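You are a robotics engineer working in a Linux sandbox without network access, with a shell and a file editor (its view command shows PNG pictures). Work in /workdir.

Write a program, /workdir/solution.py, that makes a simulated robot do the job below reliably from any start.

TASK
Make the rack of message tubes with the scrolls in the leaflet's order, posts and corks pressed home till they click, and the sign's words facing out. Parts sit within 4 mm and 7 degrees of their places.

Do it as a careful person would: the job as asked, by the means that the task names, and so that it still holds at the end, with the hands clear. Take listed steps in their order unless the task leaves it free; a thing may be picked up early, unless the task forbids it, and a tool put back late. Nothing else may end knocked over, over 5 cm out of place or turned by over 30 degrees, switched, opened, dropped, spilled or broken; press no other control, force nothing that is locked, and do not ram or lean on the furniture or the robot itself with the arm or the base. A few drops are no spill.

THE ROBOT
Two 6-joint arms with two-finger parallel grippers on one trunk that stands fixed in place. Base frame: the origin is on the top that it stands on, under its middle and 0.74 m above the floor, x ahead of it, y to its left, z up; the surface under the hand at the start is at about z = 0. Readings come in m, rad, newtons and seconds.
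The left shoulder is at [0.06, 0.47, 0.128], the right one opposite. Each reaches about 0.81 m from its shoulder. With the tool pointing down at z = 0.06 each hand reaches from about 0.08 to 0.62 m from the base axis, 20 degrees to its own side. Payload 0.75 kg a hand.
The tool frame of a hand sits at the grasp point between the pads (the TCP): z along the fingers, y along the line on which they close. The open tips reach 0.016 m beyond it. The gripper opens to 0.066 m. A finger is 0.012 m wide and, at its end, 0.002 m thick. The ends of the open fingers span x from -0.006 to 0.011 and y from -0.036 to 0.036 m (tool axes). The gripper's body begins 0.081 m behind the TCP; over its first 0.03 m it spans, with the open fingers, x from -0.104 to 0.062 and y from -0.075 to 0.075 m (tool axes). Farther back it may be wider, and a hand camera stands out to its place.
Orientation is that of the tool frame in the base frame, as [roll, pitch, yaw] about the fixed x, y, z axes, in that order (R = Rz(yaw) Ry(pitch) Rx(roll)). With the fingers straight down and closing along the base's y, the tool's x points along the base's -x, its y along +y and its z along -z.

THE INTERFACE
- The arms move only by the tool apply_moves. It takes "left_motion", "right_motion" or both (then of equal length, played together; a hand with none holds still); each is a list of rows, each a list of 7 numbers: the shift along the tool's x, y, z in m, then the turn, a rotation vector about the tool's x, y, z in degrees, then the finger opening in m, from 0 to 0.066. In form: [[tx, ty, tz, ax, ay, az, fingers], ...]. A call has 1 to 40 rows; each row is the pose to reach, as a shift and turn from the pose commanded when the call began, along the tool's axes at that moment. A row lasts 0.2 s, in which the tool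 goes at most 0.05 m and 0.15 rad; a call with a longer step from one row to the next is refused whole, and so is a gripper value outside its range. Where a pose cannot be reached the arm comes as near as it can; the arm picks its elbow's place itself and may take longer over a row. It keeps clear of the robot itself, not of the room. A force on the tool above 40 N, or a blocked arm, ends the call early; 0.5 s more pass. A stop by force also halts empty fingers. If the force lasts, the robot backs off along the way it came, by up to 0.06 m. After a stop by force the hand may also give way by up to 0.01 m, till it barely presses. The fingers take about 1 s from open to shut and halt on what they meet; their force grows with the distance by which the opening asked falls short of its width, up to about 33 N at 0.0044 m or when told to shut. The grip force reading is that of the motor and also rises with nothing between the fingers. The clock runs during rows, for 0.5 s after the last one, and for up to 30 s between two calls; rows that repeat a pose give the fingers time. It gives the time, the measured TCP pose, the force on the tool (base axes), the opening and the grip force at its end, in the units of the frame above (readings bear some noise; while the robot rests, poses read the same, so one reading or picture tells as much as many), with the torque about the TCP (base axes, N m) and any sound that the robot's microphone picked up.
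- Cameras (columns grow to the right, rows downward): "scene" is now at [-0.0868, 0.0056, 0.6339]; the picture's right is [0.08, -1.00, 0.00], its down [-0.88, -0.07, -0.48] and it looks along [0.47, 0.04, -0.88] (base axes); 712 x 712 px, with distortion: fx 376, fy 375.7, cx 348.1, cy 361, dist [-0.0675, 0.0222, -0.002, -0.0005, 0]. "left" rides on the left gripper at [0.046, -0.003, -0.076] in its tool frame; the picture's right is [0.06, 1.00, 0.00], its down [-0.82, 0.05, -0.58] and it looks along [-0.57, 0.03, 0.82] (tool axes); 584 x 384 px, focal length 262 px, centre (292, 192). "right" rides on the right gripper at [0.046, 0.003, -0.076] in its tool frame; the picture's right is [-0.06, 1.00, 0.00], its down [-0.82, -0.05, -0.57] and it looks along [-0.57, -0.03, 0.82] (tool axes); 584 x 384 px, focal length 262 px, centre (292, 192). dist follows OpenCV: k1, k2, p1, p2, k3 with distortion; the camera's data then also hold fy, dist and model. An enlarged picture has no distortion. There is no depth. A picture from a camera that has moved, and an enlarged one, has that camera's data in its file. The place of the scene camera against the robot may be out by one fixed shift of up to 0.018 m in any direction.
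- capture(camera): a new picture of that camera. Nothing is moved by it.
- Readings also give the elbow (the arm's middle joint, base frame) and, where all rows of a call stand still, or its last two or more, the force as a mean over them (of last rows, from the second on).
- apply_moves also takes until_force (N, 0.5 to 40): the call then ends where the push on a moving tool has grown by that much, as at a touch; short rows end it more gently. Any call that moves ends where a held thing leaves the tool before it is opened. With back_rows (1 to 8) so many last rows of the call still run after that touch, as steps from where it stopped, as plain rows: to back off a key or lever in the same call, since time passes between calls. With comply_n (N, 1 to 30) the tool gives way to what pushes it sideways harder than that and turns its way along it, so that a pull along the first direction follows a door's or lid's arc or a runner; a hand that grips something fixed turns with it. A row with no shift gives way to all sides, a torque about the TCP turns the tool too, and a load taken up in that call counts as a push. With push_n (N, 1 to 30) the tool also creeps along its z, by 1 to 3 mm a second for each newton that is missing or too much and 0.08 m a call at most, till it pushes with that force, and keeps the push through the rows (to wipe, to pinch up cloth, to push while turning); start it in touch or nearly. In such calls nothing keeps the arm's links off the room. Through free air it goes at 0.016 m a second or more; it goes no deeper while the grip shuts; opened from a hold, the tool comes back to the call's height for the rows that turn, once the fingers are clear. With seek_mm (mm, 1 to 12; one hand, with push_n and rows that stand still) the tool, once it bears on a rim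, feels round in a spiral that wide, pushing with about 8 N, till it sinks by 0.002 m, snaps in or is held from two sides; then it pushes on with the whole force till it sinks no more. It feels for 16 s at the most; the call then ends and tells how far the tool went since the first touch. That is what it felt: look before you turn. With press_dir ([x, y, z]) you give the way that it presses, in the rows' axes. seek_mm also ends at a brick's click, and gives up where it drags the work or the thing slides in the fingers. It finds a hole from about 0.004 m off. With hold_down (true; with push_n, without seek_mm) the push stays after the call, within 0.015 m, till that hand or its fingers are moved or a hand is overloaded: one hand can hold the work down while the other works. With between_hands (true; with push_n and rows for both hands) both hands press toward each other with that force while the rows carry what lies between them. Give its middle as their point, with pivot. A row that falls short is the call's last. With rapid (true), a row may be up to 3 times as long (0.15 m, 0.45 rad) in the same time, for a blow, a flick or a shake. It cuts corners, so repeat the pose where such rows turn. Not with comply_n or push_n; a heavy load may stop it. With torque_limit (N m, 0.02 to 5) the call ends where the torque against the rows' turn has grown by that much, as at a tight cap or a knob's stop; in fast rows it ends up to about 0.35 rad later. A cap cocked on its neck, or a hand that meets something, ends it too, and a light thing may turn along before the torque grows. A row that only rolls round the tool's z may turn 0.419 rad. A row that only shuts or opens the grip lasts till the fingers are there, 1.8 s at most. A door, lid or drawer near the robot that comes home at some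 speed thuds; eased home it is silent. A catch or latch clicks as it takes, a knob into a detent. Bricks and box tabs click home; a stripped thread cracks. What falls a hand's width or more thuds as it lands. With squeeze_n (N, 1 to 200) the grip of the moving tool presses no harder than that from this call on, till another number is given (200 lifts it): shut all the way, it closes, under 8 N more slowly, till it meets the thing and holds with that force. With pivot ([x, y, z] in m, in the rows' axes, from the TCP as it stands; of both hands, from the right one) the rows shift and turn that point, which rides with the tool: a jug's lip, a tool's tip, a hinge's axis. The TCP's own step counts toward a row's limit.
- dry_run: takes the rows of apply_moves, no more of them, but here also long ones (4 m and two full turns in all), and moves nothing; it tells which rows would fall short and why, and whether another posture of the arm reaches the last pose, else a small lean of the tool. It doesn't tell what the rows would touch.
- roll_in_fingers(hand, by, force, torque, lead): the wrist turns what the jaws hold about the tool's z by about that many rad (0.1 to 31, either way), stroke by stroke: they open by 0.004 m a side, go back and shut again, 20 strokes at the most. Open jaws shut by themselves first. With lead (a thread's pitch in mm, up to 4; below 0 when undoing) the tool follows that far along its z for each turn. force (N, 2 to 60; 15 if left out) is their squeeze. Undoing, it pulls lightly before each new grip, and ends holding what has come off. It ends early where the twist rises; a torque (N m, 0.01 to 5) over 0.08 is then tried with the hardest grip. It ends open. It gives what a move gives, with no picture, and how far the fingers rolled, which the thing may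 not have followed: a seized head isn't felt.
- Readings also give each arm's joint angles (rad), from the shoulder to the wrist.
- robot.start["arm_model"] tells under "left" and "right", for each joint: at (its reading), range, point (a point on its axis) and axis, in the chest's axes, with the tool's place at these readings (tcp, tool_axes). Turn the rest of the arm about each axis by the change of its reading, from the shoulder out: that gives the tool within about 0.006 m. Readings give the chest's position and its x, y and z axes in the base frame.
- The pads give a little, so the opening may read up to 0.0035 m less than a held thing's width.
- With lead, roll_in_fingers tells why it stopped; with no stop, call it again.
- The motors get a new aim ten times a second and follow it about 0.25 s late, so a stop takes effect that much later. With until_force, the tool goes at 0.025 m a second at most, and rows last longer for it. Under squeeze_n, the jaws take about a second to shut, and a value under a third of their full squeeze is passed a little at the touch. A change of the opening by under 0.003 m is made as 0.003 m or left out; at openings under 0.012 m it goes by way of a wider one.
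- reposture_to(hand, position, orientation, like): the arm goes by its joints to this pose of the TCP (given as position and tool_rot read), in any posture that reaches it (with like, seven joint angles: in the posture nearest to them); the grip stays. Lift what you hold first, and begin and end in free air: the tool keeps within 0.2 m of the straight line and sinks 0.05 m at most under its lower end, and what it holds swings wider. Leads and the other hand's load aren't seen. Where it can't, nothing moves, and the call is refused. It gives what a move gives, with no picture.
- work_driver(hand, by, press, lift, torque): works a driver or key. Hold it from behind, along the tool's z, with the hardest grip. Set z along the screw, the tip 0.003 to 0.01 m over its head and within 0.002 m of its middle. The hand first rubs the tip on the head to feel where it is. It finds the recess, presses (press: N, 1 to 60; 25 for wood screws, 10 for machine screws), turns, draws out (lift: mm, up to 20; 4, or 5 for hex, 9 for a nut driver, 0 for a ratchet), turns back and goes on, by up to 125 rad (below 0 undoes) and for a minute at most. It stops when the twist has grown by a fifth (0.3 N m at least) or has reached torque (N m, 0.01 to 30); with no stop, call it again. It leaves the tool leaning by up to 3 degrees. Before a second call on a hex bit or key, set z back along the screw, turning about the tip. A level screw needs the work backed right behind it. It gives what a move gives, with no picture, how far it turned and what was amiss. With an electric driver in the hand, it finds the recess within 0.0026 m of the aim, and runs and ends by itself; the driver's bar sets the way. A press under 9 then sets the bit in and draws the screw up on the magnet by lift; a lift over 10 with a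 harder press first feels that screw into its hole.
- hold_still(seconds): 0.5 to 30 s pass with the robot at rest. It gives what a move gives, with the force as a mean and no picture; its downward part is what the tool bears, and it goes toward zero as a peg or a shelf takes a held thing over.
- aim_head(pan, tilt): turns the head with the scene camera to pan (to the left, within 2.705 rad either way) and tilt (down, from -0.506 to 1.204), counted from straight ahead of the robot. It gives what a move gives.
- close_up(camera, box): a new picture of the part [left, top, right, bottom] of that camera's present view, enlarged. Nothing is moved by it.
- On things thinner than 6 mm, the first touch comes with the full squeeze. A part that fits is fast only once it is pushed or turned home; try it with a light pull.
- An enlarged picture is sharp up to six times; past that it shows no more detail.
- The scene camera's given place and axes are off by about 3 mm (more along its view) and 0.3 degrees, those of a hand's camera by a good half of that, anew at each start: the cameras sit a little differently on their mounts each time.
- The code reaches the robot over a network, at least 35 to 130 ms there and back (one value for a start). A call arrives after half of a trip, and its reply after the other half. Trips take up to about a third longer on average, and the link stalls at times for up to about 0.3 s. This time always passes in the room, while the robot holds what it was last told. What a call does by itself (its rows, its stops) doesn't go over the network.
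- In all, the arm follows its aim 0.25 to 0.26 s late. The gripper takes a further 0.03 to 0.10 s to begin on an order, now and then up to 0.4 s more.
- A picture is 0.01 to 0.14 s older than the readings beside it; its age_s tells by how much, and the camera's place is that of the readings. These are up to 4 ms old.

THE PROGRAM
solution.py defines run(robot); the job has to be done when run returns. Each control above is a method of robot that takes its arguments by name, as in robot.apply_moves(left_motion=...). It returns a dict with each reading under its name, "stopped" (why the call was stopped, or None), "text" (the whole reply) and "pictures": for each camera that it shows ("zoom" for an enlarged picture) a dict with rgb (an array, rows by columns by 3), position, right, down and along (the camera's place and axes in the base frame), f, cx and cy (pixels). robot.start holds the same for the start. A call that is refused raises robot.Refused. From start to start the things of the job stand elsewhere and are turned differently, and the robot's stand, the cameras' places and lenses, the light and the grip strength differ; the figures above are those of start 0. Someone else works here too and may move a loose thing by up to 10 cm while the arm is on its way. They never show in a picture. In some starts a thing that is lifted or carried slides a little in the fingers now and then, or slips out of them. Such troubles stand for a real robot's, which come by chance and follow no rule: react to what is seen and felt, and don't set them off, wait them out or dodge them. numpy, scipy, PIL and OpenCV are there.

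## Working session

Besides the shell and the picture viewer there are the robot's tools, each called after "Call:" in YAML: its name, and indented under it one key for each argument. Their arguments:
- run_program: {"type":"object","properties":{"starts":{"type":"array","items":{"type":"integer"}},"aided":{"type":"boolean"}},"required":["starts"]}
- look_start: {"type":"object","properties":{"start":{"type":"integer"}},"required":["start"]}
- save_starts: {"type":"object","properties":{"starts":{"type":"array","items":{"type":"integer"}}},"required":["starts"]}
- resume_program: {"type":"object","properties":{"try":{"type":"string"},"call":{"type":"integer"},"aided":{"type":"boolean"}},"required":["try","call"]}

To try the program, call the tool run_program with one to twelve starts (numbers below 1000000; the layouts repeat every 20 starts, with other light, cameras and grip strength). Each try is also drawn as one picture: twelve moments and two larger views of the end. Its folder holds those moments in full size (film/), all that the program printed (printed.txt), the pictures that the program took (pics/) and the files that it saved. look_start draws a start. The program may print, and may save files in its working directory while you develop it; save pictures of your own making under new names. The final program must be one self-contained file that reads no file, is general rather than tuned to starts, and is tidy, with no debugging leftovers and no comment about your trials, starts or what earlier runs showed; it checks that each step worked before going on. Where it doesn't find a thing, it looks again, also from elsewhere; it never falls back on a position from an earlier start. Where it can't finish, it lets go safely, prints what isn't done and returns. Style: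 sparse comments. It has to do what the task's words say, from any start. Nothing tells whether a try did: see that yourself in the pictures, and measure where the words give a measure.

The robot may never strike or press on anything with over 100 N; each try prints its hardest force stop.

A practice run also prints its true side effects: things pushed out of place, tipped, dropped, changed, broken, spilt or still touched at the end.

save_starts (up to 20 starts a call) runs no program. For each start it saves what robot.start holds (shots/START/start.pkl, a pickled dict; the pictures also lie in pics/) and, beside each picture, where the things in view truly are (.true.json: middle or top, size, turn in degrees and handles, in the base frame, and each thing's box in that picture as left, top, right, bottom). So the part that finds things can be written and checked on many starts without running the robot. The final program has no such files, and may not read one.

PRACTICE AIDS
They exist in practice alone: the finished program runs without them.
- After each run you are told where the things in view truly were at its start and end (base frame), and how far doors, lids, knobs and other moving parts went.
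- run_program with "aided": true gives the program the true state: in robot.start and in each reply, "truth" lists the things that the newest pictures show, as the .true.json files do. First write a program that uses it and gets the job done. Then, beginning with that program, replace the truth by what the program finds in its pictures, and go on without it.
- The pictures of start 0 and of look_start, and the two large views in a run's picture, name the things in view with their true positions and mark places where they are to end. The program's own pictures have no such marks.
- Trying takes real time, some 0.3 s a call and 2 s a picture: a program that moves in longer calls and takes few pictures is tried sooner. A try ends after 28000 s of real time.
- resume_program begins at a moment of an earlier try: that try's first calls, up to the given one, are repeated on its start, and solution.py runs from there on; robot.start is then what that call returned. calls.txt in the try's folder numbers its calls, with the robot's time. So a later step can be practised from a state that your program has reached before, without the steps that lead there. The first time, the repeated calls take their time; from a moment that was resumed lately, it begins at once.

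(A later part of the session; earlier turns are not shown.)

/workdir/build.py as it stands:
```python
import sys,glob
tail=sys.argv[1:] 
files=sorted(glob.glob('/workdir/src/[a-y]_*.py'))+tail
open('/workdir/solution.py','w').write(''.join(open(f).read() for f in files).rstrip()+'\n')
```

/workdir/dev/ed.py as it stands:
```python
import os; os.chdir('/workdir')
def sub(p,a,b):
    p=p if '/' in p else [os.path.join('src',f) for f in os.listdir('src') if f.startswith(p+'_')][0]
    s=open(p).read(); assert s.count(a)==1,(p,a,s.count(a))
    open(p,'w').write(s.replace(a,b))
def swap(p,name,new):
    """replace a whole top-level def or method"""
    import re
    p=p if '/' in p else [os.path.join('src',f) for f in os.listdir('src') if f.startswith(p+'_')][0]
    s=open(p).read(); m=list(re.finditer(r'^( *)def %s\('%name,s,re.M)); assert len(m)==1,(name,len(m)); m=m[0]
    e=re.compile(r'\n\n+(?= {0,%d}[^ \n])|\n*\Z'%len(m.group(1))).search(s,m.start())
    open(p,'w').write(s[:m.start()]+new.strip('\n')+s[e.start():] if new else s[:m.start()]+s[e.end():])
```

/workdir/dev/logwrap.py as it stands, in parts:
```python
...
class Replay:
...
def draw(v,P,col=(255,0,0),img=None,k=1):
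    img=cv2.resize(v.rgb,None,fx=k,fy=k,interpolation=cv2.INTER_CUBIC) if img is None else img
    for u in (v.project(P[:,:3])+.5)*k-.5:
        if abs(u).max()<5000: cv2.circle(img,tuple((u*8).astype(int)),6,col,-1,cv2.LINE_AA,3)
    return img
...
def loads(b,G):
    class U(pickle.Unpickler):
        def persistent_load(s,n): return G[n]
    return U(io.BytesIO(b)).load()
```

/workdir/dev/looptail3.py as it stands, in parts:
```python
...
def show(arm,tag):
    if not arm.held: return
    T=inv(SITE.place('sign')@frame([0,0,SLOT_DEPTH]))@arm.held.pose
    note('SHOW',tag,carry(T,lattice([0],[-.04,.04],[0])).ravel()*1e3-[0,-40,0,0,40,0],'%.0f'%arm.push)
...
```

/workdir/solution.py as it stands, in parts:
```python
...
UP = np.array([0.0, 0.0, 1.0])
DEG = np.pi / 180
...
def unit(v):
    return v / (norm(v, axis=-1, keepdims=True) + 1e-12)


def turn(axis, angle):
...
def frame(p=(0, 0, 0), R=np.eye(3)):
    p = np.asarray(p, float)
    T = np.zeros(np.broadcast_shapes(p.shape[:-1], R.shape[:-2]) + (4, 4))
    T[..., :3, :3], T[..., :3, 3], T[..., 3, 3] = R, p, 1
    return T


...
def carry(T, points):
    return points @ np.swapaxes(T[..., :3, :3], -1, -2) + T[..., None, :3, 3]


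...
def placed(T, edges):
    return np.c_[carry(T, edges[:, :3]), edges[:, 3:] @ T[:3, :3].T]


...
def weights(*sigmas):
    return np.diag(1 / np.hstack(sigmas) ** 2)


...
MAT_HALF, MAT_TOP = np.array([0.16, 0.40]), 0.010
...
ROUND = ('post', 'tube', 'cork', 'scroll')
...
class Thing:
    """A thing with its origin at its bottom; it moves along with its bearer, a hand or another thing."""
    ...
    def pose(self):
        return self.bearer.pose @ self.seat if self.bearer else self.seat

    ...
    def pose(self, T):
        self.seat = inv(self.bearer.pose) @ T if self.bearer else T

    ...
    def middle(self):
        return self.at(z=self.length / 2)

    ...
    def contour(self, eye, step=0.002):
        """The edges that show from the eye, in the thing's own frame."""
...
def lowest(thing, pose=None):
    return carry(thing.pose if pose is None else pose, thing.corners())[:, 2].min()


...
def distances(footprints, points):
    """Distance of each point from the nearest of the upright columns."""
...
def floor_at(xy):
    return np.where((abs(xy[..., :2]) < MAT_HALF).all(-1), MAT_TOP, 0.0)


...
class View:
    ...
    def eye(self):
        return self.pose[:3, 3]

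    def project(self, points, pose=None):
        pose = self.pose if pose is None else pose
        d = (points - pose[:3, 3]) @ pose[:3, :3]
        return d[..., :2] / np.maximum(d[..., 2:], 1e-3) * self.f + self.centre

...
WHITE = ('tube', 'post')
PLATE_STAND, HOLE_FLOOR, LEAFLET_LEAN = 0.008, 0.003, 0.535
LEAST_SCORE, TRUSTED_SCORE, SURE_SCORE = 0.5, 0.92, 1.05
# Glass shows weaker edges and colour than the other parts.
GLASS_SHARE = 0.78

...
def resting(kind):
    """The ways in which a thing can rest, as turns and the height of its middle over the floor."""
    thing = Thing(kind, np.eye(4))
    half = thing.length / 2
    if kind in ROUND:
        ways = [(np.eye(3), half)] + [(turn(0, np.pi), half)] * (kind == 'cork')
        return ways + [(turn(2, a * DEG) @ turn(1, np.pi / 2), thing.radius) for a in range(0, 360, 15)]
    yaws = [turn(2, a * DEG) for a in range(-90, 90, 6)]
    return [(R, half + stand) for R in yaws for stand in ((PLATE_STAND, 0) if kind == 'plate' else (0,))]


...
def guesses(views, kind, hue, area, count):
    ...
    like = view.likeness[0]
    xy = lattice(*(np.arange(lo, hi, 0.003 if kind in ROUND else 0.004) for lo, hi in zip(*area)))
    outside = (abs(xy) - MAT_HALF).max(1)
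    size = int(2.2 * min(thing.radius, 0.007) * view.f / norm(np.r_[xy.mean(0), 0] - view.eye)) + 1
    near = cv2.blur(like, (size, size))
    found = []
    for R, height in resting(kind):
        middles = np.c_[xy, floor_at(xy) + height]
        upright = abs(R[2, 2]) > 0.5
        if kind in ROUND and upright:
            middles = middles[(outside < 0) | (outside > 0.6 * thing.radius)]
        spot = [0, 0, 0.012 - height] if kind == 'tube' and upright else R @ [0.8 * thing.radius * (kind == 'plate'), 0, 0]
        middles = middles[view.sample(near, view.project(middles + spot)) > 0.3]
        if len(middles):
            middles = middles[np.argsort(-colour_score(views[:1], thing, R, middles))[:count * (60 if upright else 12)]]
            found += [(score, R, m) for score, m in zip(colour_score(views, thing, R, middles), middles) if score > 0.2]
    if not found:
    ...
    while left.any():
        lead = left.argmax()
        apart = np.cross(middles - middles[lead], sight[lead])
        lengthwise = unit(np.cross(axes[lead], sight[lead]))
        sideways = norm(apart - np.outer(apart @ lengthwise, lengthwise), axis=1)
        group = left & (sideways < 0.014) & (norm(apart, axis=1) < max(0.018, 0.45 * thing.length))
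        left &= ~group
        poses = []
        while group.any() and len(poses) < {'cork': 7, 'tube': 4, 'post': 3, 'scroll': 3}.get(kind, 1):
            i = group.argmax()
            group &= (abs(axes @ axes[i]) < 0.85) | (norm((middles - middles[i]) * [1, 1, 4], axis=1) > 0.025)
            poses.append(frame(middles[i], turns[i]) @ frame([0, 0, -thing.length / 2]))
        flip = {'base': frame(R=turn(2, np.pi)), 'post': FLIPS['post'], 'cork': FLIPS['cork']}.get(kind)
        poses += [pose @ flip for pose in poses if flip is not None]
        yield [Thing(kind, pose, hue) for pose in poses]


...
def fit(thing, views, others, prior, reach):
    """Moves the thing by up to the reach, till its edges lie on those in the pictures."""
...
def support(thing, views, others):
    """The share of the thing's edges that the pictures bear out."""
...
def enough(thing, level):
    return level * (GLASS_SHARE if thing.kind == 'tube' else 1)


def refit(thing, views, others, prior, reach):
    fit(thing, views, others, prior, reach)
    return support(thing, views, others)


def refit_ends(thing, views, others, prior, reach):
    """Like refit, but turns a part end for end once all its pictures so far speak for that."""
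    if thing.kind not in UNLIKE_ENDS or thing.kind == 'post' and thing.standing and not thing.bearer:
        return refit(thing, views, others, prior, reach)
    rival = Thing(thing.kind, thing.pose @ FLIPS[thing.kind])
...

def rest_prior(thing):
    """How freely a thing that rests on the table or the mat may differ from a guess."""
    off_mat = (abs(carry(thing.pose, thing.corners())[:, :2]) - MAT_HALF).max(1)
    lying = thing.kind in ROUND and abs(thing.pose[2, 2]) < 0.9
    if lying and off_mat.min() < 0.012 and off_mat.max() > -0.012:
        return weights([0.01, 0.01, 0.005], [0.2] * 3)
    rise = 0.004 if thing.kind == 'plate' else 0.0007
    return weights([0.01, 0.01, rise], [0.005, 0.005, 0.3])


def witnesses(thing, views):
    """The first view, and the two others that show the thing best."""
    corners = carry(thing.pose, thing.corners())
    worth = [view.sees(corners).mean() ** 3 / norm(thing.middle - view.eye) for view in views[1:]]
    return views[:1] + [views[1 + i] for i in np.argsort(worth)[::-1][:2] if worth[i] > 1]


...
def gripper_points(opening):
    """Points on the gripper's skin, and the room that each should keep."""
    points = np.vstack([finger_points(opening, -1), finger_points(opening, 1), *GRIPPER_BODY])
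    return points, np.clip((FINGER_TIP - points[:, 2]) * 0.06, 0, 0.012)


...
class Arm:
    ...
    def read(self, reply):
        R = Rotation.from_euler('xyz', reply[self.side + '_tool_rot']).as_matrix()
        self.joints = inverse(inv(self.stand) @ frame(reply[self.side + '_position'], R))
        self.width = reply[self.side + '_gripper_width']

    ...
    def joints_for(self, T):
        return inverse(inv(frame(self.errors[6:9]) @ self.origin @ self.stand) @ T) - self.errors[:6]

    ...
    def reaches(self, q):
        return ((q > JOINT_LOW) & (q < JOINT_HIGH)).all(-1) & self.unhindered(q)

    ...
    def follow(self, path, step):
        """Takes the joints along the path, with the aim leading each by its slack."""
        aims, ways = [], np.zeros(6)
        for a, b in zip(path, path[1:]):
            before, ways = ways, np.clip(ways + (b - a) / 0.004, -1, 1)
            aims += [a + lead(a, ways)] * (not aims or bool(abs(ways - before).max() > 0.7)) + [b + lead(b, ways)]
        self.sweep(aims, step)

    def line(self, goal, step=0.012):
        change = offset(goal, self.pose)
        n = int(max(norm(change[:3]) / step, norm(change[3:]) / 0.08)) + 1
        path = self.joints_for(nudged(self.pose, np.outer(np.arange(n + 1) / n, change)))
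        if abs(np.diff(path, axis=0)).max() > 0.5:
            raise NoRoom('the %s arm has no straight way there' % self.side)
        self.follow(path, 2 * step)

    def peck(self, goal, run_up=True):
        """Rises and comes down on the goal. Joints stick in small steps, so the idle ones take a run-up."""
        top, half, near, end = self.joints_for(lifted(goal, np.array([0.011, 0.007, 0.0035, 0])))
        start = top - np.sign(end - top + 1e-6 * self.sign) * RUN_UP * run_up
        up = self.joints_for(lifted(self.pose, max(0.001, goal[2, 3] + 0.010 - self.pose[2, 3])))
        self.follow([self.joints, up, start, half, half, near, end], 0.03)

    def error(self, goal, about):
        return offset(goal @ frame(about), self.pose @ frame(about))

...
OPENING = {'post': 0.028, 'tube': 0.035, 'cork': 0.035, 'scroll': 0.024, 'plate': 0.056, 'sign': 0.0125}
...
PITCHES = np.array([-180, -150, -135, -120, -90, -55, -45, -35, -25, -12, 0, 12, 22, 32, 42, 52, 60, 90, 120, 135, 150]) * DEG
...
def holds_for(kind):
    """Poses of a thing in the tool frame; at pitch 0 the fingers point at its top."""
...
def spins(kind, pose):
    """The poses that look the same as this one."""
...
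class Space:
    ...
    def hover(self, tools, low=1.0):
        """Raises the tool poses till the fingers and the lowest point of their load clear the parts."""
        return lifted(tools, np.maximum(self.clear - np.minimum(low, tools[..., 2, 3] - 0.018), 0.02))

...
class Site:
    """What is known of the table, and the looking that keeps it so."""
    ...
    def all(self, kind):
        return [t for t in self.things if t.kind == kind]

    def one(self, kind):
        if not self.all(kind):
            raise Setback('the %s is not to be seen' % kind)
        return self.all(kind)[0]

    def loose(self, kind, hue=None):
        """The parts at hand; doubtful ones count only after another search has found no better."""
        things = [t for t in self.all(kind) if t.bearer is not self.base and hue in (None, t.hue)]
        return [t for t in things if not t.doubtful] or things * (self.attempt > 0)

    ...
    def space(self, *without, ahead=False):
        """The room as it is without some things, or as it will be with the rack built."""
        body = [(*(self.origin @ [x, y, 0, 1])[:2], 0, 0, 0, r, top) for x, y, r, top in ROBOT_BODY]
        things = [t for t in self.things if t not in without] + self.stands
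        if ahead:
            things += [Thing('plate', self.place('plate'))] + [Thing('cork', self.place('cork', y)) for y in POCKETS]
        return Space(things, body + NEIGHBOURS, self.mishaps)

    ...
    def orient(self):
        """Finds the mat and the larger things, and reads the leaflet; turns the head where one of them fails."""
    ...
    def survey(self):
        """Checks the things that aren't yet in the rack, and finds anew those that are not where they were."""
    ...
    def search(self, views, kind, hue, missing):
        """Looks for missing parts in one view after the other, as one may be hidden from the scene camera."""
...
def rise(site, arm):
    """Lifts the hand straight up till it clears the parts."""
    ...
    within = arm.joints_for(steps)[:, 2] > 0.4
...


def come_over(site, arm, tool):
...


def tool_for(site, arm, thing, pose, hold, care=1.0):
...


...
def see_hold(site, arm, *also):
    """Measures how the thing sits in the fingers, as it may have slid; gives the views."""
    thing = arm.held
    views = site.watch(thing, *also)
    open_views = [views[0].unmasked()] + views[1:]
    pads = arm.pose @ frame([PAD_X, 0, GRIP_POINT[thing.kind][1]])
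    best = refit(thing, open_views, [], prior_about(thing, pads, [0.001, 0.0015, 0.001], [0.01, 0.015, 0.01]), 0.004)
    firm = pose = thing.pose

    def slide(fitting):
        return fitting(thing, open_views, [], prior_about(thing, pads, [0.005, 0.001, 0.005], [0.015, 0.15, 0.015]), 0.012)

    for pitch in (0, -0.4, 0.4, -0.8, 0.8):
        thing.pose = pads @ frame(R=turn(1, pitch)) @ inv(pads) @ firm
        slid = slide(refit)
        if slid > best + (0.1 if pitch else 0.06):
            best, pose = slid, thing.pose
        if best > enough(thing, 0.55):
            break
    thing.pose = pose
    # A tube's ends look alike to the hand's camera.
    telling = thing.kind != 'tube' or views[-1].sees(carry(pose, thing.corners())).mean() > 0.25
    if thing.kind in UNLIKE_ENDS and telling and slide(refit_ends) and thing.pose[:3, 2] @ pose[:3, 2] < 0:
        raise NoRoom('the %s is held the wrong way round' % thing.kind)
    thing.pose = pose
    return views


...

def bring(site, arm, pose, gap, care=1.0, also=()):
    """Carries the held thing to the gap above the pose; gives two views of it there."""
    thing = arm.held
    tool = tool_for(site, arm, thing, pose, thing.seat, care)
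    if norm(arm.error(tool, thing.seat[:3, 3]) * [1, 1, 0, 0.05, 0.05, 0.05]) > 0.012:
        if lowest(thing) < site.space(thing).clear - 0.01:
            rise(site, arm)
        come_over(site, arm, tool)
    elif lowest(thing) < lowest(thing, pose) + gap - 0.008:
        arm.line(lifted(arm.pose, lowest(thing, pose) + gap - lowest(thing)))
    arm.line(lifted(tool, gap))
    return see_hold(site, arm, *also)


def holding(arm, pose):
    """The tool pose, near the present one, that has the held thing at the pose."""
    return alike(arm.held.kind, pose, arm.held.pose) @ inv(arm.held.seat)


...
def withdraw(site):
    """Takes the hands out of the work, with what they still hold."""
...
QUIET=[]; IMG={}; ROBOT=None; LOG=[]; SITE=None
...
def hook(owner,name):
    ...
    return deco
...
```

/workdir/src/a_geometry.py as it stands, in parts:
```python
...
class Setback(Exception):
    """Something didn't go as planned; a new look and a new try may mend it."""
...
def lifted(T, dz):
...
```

```bash
cd /workdir && cat > dev/p1.py <<'E'
import sys; sys.path.insert(0,'/workdir/dev')
exec(open('/workdir/solution.py').read())
d='/workdir/runs/057_start133'; ROBOT=logwrap.Replay(d); ROBOT.i=678; QUIET[:]=[1]
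s=SITE=logwrap.loads(open(d+'/state19_678.pkl','rb').read(),G); s.robot.robot=ROBOT
s.attempt=1; withdraw(s)
VS=[]
@hook(Site,'search')
def _(old,s,views,kind,hue,n):
    VS[:]=views; t=time.process_time(); old(s,views,kind,hue,n)
    if kind=='cork': print('cpu',time.process_time()-t)
s.survey()
print('\n'.join(LOG[-8:]))
c=[t for t in s.all('cork') if not t.bearer][0]
print(c.pose[:3,2],c.middle*1e3,c.score,c.edge,c.colour)
if len(sys.argv)>1:
  ims=[]
  for el in (20,30,40):
    t=Thing('cork',frame(np.r_[c.middle[:2],0.0213],turn(2,20*DEG)@turn(1,(90-el)*DEG))@frame([0,0,-.01025]))
    w=witnesses(t,VS)
    for r in (.008,.004,.003): e=refit(t,w,s.things[:0],weights([.01,.01,.002],[.2]*3),r)
    print(el,e,np.arcsin(t.pose[2,2])/DEG,t.middle*1e3,lowest(t)*1e3)
  for v in w:
    im=logwrap.draw(v,placed(t.pose,t.contour(v.eye)),k=4); u=(v.project(t.middle[None])[0]*4).astype(int); ims.append(im[max(u[1]-150,0):u[1]+150,max(u[0]-150,0):u[0]+150])
  logwrap.show(ims,3)
E
python3 dev/p1.py 1
```

```text
cpu 8.455437217
[716] ENDS cork up 1.0 0.1 0.231 
[716]   fit cork r4 [ 0.1 -0.3 -0.4 -0.  -0.   0. ] 0.364 
[716]   fit cork r4 [-0.4 -3.5  0.3 -0.1  0.2 -0. ] 0.235 
[716] ENDS cork up 1.0 0.1 0.229 
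[716]   fit cork r4 [ 1.2  0.9 -0.4  0.  -0.2  0. ] 0.363 
[716]   fit cork r4 [ 0.3 -0.  -0.2 -0.1 -0.2  0. ] 0.199 
[716] ENDS cork up 1.0 0.1 0.264 
[716] SURVEY c[-56 -22  19]:0.83
[-0. -0.  1.] [-56.3 -21.8  19.3] 0.8270927870617869 0.3532481162616909 0.947689341600192
20 0.6613630996085896 26.890004992848635 [-58.4 -22.8  21.1] 9.303583080377095
30 0.665155320930932 31.194796400883945 [-58.3 -22.4  21.9] 9.751746218794148
40 0.6667952448435618 31.289878807581466 [-58.3 -22.4  21.9] 9.767831348878468
```

View /workdir/v/a.png

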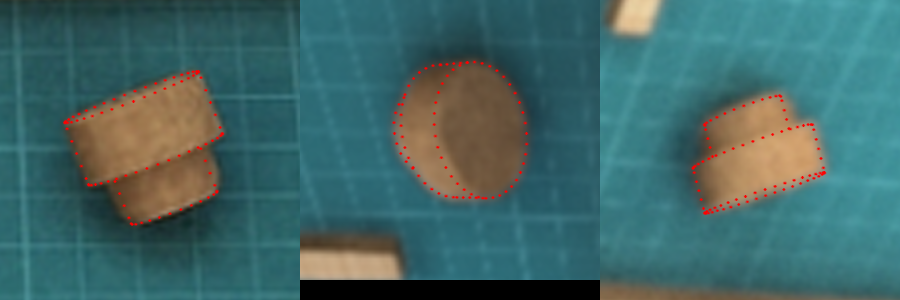

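```bash
cd /workdir && nproc && free -g | head -2 && cat > dev/p2.py <<'E'
import sys; sys.path.insert(0,'/workdir/dev')
exec(open('/workdir/solution.py').read())
import glob
for run in ('057_start109','057_start149','057_start129'):
    d='/workdir/runs/'+run; ROBOT=logwrap.Replay(d)
    s=SITE=logwrap.loads(open(glob.glob(d+'/state09_*')[0],'rb').read(),G)
    t=s.loose('tube')[0]; print(run,t.middle*1e3,t.pose[:3,2]*100,'leaflet',s.one('leaflet').pose[:3,3]*1e3,s.one('leaflet').pose[:3,1]*100)
    holds=holds_for('tube'); sp=s.space(t); arm=s.arms[0]
    tools = spins('tube', t.pose) @ inv(holds)[:, None]
    hovers = sp.hover(tools, lowest(t))
    q, above = arm.joints_for(tools), arm.joints_for(hovers)
    ok = arm.reaches(q) & arm.reaches(above) & (abs(q - above).max(-1) < 1.2) & (tools[..., 2, 2] < -0.45)
    points, margin = gripper_points(OPENING['tube'])
    for h,k in zip(*np.nonzero(ok)):
        P=carry(tools[h,k],points); D=distances(sp.footprints,P)-margin
        g=(distances([(0, 0, 0, *MAT_HALF, 0, MAT_TOP), (0, 0, 0, 9, 9, 0, 0)], P) - margin).min()
        if D.min()>-0.012 and g>-0.005: print('  pitch',round(PITCHES[h]/DEG),k,'room %.1f ground %.1f'%(D.min()*1e3,g*1e3),points[D.argmin()]*1e3,P[D.argmin()]*1e3,'elbow %.2f'%above[h,k,2])
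    print('  reach ok',ok.sum(1))
E
python3 dev/p2.py; grep -h "peck" runs/05[457]*/notes.txt runs/04[349]*/notes.txt | python3 -c "
import sys,re,numpy as np
v=np.array([[float(x) for x in re.search(r'peck \[(.*?)\]',l).group(1).split()] for l in sys.stdin]); n=np.hypot(v[:,0],v[:,1]); print(len(n),np.percentile(n,[50,90,99,99.9]),np.sort(n)[-10:])"
```

```text
2
               total        used        free      shared  buff/cache   available
Mem:               3           0           3           0           0           3
057_start109 [212.2 242.9  10.9] [ 99.2 -10.4   7.3] leaflet [181.1   0.2   0.4] [ -0. 100.   0.]
  pitch -120 5 room 2.0 ground -2.0 [-104.  -24.  -88.] [ 41.8 285.   27.8] elbow 1.65
  pitch 90 3 room -10.8 ground -2.8 [-20. -75. -78.] [254.9 206.6 124.2] elbow 0.56
  pitch 120 0 room 4.9 ground -2.0 [-12.3 -27.5  -6. ] [182.9 218.3  28.8] elbow 1.62
  reach ok [0 0 0 3 0 0 0 0 0 0 0 0 0 0 0 0 0 1 4 0 0]
057_start149 [215.9 244.9   7.4] [ 99.3 -10.8   5.3] leaflet [181.4   0.2   0.1] [  0.1 100.   -0. ]
  pitch -120 5 room -2.0 ground -4.8 [-104.  -24.  -88.] [ 46.  287.6  27.9] elbow 1.62
  pitch 120 0 room 6.3 ground -4.8 [-12.3 -27.5  -6. ] [186.8 220.4  25.8] elbow 1.60
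  reach ok [0 0 0 3 0 0 0 0 0 0 0 0 0 0 0 0 0 0 4 0 0]
057_start129 [213.3 243.5  11. ] [99.7 -8.2  0.4] leaflet [179.9   0.1   1.2] [  0. 100.  -0.]
  pitch -120 5 room 5.0 ground 0.5 [16.  27.5 -6. ] [183.8 218.4  29.5] elbow 1.58
  pitch -120 6 room 3.7 ground -3.4 [-104.  -24.  -88.] [ 44.  287.2  34.4] elbow 1.65
  pitch -120 7 room 1.1 ground -3.4 [16.  27.5 -6. ] [183.6 215.1  23.4] elbow 1.51
  pitch 120 0 room 5.3 ground 0.5 [ -2.9 -27.5  -6. ] [177.7 218.9  26. ] elbow 1.55
  pitch 120 1 room 9.7 ground -3.4 [ -2.9 -27.5  -6. ] [178.  222.6  31.3] elbow 1.62
  pitch 120 2 room 0.7 ground -3.4 [-12.3 -27.5  -6. ] [185.5 214.7  24.6] elbow 1.48
  reach ok [0 0 0 4 0 0 0 0 0 0 0 0 0 0 0 0 0 0 5 1 0]
3376 [1.22065556 2.28035085 3.35484501 5.08559227] [ 3.91152144  3.91152144  3.98120585  4.22018957  4.25793377  4.52769257
  5.42033209 29.00224129 49.15445046 57.16379973]
```

```bash
cd /workdir && python3 build.py dev/devtail.py && cp solution.py dev/sol057.py && python3 - <<'E'
exec(open('/workdir/dev/ed.py').read())
sub('d',"PLATE_STAND, HOLE_FLOOR, LEAFLET_LEAN = 0.008, 0.003, 0.535\n","PLATE_STAND, HOLE_FLOOR, LEAFLET_LEAN = 0.008, 0.003, 0.535\n# A cork may lie on its cap's rim alone, or aslant with its plug down too.\nCORK_SLANT = 31 * DEG\n")
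sub('d','''        ways = [(np.eye(3), half)] + [(turn(0, np.pi), half)] * (kind == 'cork')
        return ways + [(turn(2, a * DEG) @ turn(1, np.pi / 2), thing.radius) for a in range(0, 360, 15)]
''','''        ways, slants = [(np.eye(3), half)], [(0, thing.radius)]
        if kind == 'cork':
            ways.append((turn(0, np.pi), half))
            slants.append((CORK_SLANT, thing.radius - 0.0005))
        return ways + [(turn(2, a * DEG) @ turn(1, np.pi / 2 - s), h) for a in range(0, 360, 15) for s, h in slants]
''')
sub('d',"upright = abs(R[2, 2]) > 0.5","upright = abs(R[2, 2]) > 0.9")
sub('d',"{'cork': 7, 'tube': 4,","{'cork': 11, 'tube': 4,")
sub('d','''            group &= (abs(axes @ axes[i]) < 0.85) | (norm((middles - middles[i]) * [1, 1, 4], axis=1) > 0.025)
''','''            turned = (abs(axes @ axes[i]) < 0.85) | (abs(abs(axes[:, 2]) - abs(axes[i, 2])) > 0.3)
            group &= turned | (norm((middles - middles[i]) * [1, 1, 4], axis=1) > 0.025)
''')
sub('d',"for pose in poses if flip is not None]","for pose in poses if flip is not None and not 0.1 < pose[2, 2] < 0.9]")
swap('d','refit','''
def refit(thing, views, others, prior, reach):
    """Fits the thing and gives its support. Depth is unsure, so a part that comes out under the floor is raised."""
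    fit(thing, views, others, prior, reach)
    borne_out, corners = support(thing, views, others), carry(thing.pose, thing.corners())
    if thing.kind in ROUND:
        thing.pose = lifted(thing.pose, max(0, floor_at(corners).min() - corners[:, 2].min()))
    return borne_out
''')
sub('h',"if slid > best + (0.1 if pitch else 0.06):","if slid > best + (0.15 if pitch else 0.06):")
sub('h',"if best > enough(thing, 0.55):\n            break","if best > enough(thing, 0.5):\n            break")
swap('h','bring','''
def bring(site, arm, pose, gap, care=1.0, also=()):
    """Carries the held thing to the gap above the pose, anew if it has turned in the fingers; gives two views of it."""
    thing = arm.held
    for _ in range(3):
        tool, axis = tool_for(site, arm, thing, pose, thing.seat, care), thing.seat[:3, 2]
        if norm(arm.error(tool, thing.seat[:3, 3]) * [1, 1, 0, 0.05, 0.05, 0.05]) > 0.012:
            if lowest(thing) < site.space(thing).clear - 0.01:
                rise(site, arm)
            come_over(site, arm, tool)
        elif lowest(thing) < lowest(thing, pose) + gap - 0.008:
            arm.line(lifted(arm.pose, lowest(thing, pose) + gap - lowest(thing)))
        arm.line(lifted(tool, gap))
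        views = see_hold(site, arm, *also)
        if thing.seat[:3, 2] @ axis > 0.98:
            return views
    raise Setback('the %s keeps turning in the fingers' % thing.kind)
''')
sub('e','''        self.follow([self.joints, up, start, half, half, near, end], 0.03)
''','''        self.follow([self.joints, up, start, half, half, near, end], 0.03)
        if norm(self.error(goal, np.zeros(3))[:2]) > 0.012:
            raise Setback('the %s hand was held off its way' % self.side)
''')
E
python3 build.py dev/devtail.py && python3 dev/p1.py; cat src/a_geometry.py | sed -n 1,120p | grep -n "def lifted" -A6; ls runs/05[457]*/pics | head -3; du -sh runs; df -h /workdir | tail -1
```

```text
cpu 13.177457822
[716] ENDS cork up 1.0 0.1 0.231 
[716]   fit cork r4 [ 0.1 -0.3  0.4 -0.  -0.   0. ] 0.364 
[716]   fit cork r4 [-0.4 -3.5  0.4 -0.1  0.2 -0. ] 0.235 
[716] ENDS cork up 1.0 0.1 0.229 
[716]   fit cork r4 [ 1.2  0.9  0.3  0.  -0.2  0. ] 0.363 
[716]   fit cork r4 [ 0.3 -0.   0.3 -0.1 -0.2  0. ] 0.199 
[716] ENDS cork up 1.0 0.1 0.264 
[716] SURVEY c[-56 -22  20]:0.83
[-0. -0.  1.] [-56.3 -21.8  20.3] 0.8270927870617869 0.3532481162616909 0.947689341600192
68:def lifted(T, dz):
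69-    return frame(np.multiply.outer(dz, UP)) @ T
70-
71-
72-def levelled(T, z):
73-    return frame([*T[:2, 3], z], turn(2, np.arctan2(T[1, 0], T[0, 0])))
74-
runs/054_start100/pics:
000_left.json
000_left.png
14G	runs
/dev/vda        252G   16G   66G  19% /
```

```bash
cd /workdir && cat > dev/p3.py <<'E'
import sys; sys.path.insert(0,'/workdir/dev')
exec(open('/workdir/solution.py').read())
d='/workdir/runs/057_start133'; ROBOT=logwrap.Replay(d); ROBOT.i=678; QUIET[:]=[1]
s=SITE=logwrap.loads(open(d+'/state19_678.pkl','rb').read(),G); s.robot.robot=ROBOT
s.attempt=1; withdraw(s)
def ae(t): z=t.pose[:3,2]; return round(np.arctan2(z[1],z[0])/DEG),round(np.arcsin(np.clip(z[2],-1,1))/DEG),t.middle*1e3
N=[0]
@hook(G,'appraise')
def _(old,t,views,known):
    a=ae(t); r=old(t,views,known)
    if t.kind=='cork' and norm(t.middle[:2]-[-.058,-.022])<.03 and N[0]<24: N[0]+=1; print(a,ae(t),'%.2f %.2f %.2f'%(r,t.edge,t.colour))
    return r
s.survey()
print(LOG[-1])
E
python3 dev/p3.py
```

```text
(-60, 0, array([-60. , -19. ,  22.5])) (-68, 0, array([-57.8, -20.6,  22.9])) 0.58 0.25 0.75
(165, 31, array([-54., -22.,  22.])) (165, 31, array([-54.4, -22.6,  21.8])) 0.72 0.35 0.94
(-150, 0, array([-54. , -19. ,  22.5])) (-156, 0, array([-55.3, -21. ,  22.4])) 0.66 0.26 0.89
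(-90, -90, array([-57. , -22. ,  20.2])) (-53, -90, array([-57.4, -22.9,  20.4])) 0.67 0.26 0.89
(90, 31, array([-57., -25.,  22.])) (90, 31, array([-56.5, -26. ,  21.6])) 0.59 0.26 0.87
(75, 0, array([-57. , -25. ,  22.5])) (69, 0, array([-58.5, -24.7,  22.7])) 0.61 0.22 0.86
(-135, 31, array([-54., -19.,  22.])) (-135, 31, array([-53.9, -19.2,  21.9])) 0.61 0.27 0.88
(165, 0, array([-54. , -22. ,  22.5])) (-173, 0, array([-54.4, -21.2,  22.3])) 0.70 0.31 0.87
(0, 31, array([-60., -22.,  22.])) (0, 31, array([-59.5, -21.2,  21.9])) 0.63 0.30 0.84
(-45, 31, array([-57., -19.,  22.])) (-45, 31, array([-58.3, -22.3,  21.7])) 0.54 0.26 0.76
(-90, 31, array([-60., -19.,  22.])) (-90, 31, array([-59.2, -18.7,  22.1])) 0.62 0.27 0.89
(120, 0, array([-60. , -19. ,  22.5])) (132, 0, array([-56.3, -23.7,  22.4])) 0.67 0.29 0.84
(30, 0, array([-54. , -19. ,  22.5])) (19, 0, array([-48.7, -21. ,  22.2])) 0.36 0.20 0.39
(90, 90, array([-57. , -22. ,  20.2])) (81, 90, array([-57.9, -21.8,  19.9])) 0.73 0.28 0.88
(-105, 0, array([-57. , -25. ,  22.5])) (-87, 0, array([-56.8, -20. ,  22.5])) 0.63 0.25 0.85
(-15, 0, array([-54. , -22. ,  22.5])) (6, 0, array([-55.5, -20.8,  22.8])) 0.47 0.22 0.59
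(165, 31, array([-54., -22.,  22.])) (165, 31, array([-54.6, -22.5,  21.6])) 0.74 0.37 0.94
(-60, 0, array([-60. , -19. ,  22.5])) (-75, 0, array([-57.6, -18.4,  22. ])) 0.67 0.25 0.93
(90, 31, array([-57., -25.,  22.])) (90, 31, array([-56.5, -27. ,  21.7])) 0.60 0.24 0.92
(-105, 31, array([-57., -19.,  22.])) (-105, 31, array([-56.6, -19. ,  21.8])) 0.70 0.32 0.96
(-150, 0, array([-54. , -19. ,  22.5])) (-166, 0, array([-55. , -21.8,  22.6])) 0.69 0.30 0.87
(-105, 0, array([-57. , -19. ,  22.5])) (-110, 0, array([-55.7, -19.6,  22.5])) 0.71 0.28 0.93
(45, 31, array([-60., -25.,  22.])) (45, 31, array([-58.7, -23.8,  21.3])) 0.76 0.41 0.91
(0, 90, array([-57. , -22. ,  20.2])) (-168, 90, array([-56.4, -21.5,  19.8])) 0.83 0.35 0.95
[716] SURVEY c[-56 -22  20]:0.83
```

```bash
cd /workdir && python3 - <<'E'
exec(open('/workdir/dev/ed.py').read())
swap('d','rest_prior','''
def rest_prior(thing):
    """How freely a thing that rests on the table or the mat may differ from a guess."""
    if thing.kind not in ROUND or abs(thing.pose[2, 2]) > 0.9:
        return weights([0.01, 0.01, 0.004 if thing.kind == 'plate' else 0.0007], [0.005, 0.005, 0.3])
    off_mat = (abs(carry(thing.pose, thing.corners())[:, :2]) - MAT_HALF).max(1)
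    if off_mat.min() < 0.012 and off_mat.max() > -0.012:
        return weights([0.01, 0.01, 0.005], [0.2] * 3)
    tipping = np.r_[0, 0, 0, unit(np.cross(UP, thing.pose[:3, 2]))] / 0.005
    return weights([0.01, 0.01, 0.0007], [0.3] * 3) + np.outer(tipping, tipping)
''')
E
python3 build.py dev/devtail.py && python3 dev/p3.py
cat > dev/p4.py <<'E'
# replays the first survey of recorded runs; prints the loose parts found and compares with the notes of the run
import sys,re,glob; sys.path.insert(0,'/workdir/dev')
exec(open('/workdir/solution.py').read())
for d in sys.argv[1:]:
    ROBOT=logwrap.Replay(d); QUIET[:]=[1]; LOG[:]=[]; t=time.process_time()
    try:
        s=Site(ROBOT); s.orient(); s.survey()
    except BaseException as e: print(d,'FAIL',repr(e)); continue
    g=lambda l:[(k,np.array(p.split(),float),float(sc)) for k,p,sc in re.findall(r'(\w)\[(.*?)\]:(\S+)',l)]
    new=g(LOG[-1]); old=g([l for l in open(d+'/notes.txt') if 'SURVEY' in l][0])
    out=[]
    for k,p,sc in old:
        m=min([(norm(p-q),s2,q) for k2,q,s2 in new if k2==k] or [(99,0,0)],key=lambda x:x[0])
        if m[0]>2.5 or abs(m[1]-sc)>.06: out.append('%s%s:%.2f->%s:%.2f'%(k,p,sc,m[2],m[1]))
    print(d[-12:],len(old),len(new),'%.0fs'%(time.process_time()-t),'corks',[round(c.pose[2,2],1) for c in s.all('cork')],out,flush=True)
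E
(python3 dev/p4.py runs/054_start* runs/057_start11[67] > v/p4a.txt 2>&1 &) ; python3 dev/p4.py runs/055_start* runs/057_start11[89] > v/p4b.txt 2>&1; sleep 20; cat v/p4a.txt v/p4b.txt
```

```text
(-60, 0, array([-60. , -19. ,  22.5])) (-68, 0, array([-57.8, -20.6,  22.9])) 0.58 0.25 0.74
(165, 31, array([-54., -22.,  22.])) (163, 31, array([-54.7, -22.7,  21.9])) 0.72 0.35 0.94
(-150, 0, array([-54. , -19. ,  22.5])) (-156, 0, array([-55.6, -21.2,  22.4])) 0.65 0.25 0.87
(-90, -90, array([-57. , -22. ,  20.2])) (-53, -90, array([-57.4, -22.9,  20.4])) 0.67 0.26 0.89
(90, 31, array([-57., -25.,  22.])) (94, 31, array([-56.1, -25.8,  21.7])) 0.60 0.26 0.86
(75, 0, array([-57. , -25. ,  22.5])) (69, 0, array([-58.5, -24.7,  22.7])) 0.61 0.21 0.87
(-135, 31, array([-54., -19.,  22.])) (-147, 30, array([-53.2, -19.1,  21.9])) 0.61 0.32 0.78
(165, 0, array([-54. , -22. ,  22.5])) (-174, 0, array([-54.3, -21.3,  22.3])) 0.70 0.31 0.87
(0, 31, array([-60., -22.,  22.])) (23, 29, array([-58.3, -22.4,  21.9])) 0.89 0.67 0.63
(-45, 31, array([-57., -19.,  22.])) (-66, 30, array([-59.4, -23.2,  22.2])) 0.47 0.22 0.71
(-90, 31, array([-60., -19.,  22.])) (-104, 31, array([-57.3, -18.4,  21.4])) 0.66 0.32 0.88
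(120, 0, array([-60. , -19. ,  22.5])) (132, 0, array([-56.3, -23.7,  22.4])) 0.67 0.29 0.84
(30, 0, array([-54. , -19. ,  22.5])) (19, 0, array([-48.7, -21.1,  22.2])) 0.36 0.20 0.40
(90, 90, array([-57. , -22. ,  20.2])) (81, 90, array([-57.9, -21.8,  19.9])) 0.73 0.28 0.88
(-105, 0, array([-57. , -25. ,  22.5])) (-87, 0, array([-56.6, -19.9,  22.5])) 0.64 0.25 0.85
(-15, 0, array([-54. , -22. ,  22.5])) (6, 0, array([-55.5, -21. ,  22.8])) 0.48 0.22 0.59
(165, 31, array([-54., -22.,  22.])) (161, 31, array([-54.8, -22.3,  21.7])) 0.75 0.38 0.94
(-60, 0, array([-60. , -19. ,  22.5])) (-74, 0, array([-58.1, -18. ,  22.2])) 0.68 0.25 0.94
(90, 31, array([-57., -25.,  22.])) (104, 31, array([-55.3, -25.8,  21.5])) 0.72 0.35 0.94
(-105, 31, array([-57., -19.,  22.])) (-103, 31, array([-56.6, -19.1,  21.7])) 0.69 0.31 0.95
(-150, 0, array([-54. , -19. ,  22.5])) (-166, 0, array([-54.9, -21.8,  22.6])) 0.70 0.31 0.87
(-105, 0, array([-57. , -19. ,  22.5])) (-109, 0, array([-55.7, -19.4,  22.4])) 0.72 0.29 0.93
(45, 31, array([-60., -25.,  22.])) (44, 30, array([-58.8, -24.2,  21.4])) 0.75 0.40 0.91
(0, 90, array([-57. , -22. ,  20.2])) (-168, 90, array([-56.4, -21.5,  19.8])) 0.83 0.35 0.95
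[716] SURVEY c[-58 -22  22]:1.01
054_start100 12 12 16s corks [np.float64(1.0), np.float64(1.0), np.float64(1.0), np.float64(1.0), np.float64(0.5)] []
054_start101 12 12 15s corks [np.float64(1.0), np.float64(1.0), np.float64(1.0), np.float64(1.0), np.float64(1.0)] []
054_start102 12 12 17s corks [np.float64(1.0), np.float64(1.0), np.float64(1.0), np.float64(1.0), np.float64(-1.0)] []
054_start103 12 12 29s corks [np.float64(1.0), np.float64(1.0), np.float64(1.0), np.float64(1.0), np.float64(1.0)] []
054_start104 12 12 15s corks [np.float64(1.0), np.float64(1.0), np.float64(1.0), np.float64(1.0), np.float64(-0.0)] ['p[-193.  198.    6.]:1.30->[-193.  198.    9.]:1.30']
054_start105 12 12 15s corks [np.float64(1.0), np.float64(1.0), np.float64(1.0), np.float64(1.0), np.float64(1.0)] ['t[213. 394.  11.]:0.92->[213. 394.  14.]:0.92', 'p[-177.  224.    9.]:1.32->[-177.  224.   12.]:1.32']
054_start106 12 12 19s corks [np.float64(1.0), np.float64(1.0), np.float64(1.0), np.float64(1.0), np.float64(0.0)] []
054_start107 12 12 17s corks [np.float64(1.0), np.float64(1.0), np.float64(1.0), np.float64(1.0), np.float64(-1.0)] []
057_start116 12 12 18s corks [np.float64(1.0), np.float64(1.0), np.float64(1.0), np.float64(1.0), np.float64(1.0)] []
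057_start117 12 12 22s corks [np.float64(1.0), np.float64(1.0), np.float64(1.0), np.float64(1.0), np.float64(1.0)] []
055_start108 12 12 15s corks [np.float64(1.0), np.float64(1.0), np.float64(1.0), np.float64(1.0), np.float64(1.0)] ['t[ 19. 453.   7.]:0.77->[ 19. 453.  15.]:0.77']
055_start109 12 12 17s corks [np.float64(1.0), np.float64(1.0), np.float64(1.0), np.float64(1.0), np.float64(1.0)] ['t[215. 245.   8.]:0.78->[215. 245.  15.]:0.78']
055_start110 12 12 17s corks [np.float64(1.0), np.float64(1.0), np.float64(1.0), np.float64(1.0), np.float64(1.0)] []
055_start111 12 12 17s corks [np.float64(1.0), np.float64(1.0), np.float64(1.0), np.float64(1.0), np.float64(1.0)] []
055_start112 12 12 19s corks [np.float64(1.0), np.float64(1.0), np.float64(1.0), np.float64(1.0), np.float64(1.0)] []
055_start113 12 12 17s corks [np.float64(1.0), np.float64(1.0), np.float64(1.0), np.float64(1.0), np.float64(1.0)] []
055_start114 12 12 22s corks [np.float64(1.0), np.float64(1.0), np.float64(1.0), np.float64(-1.0), np.float64(1.0)] []
055_start115 12 12 15s corks [np.float64(1.0), np.float64(1.0), np.float64(1.0), np.float64(1.0), np.float64(1.0)] []
057_start118 12 12 18s corks [np.float64(1.0), np.float64(1.0), np.float64(1.0), np.float64(1.0), np.float64(1.0)] []
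057_start119 12 12 18s corks [np.float64(1.0), np.float64(1.0), np.float64(1.0), np.float64(1.0), np.float64(1.0)] []
```

```bash
cd /workdir && python3 - <<'E'
exec(open('/workdir/dev/ed.py').read())
sub('d',"max(0, floor_at(corners).min() - corners[:, 2].min()))","max(0, floor_at(corners).min() - 0.0015 - corners[:, 2].min()))")
E
python3 build.py dev/devtail.py
```

```text
(no output)
```

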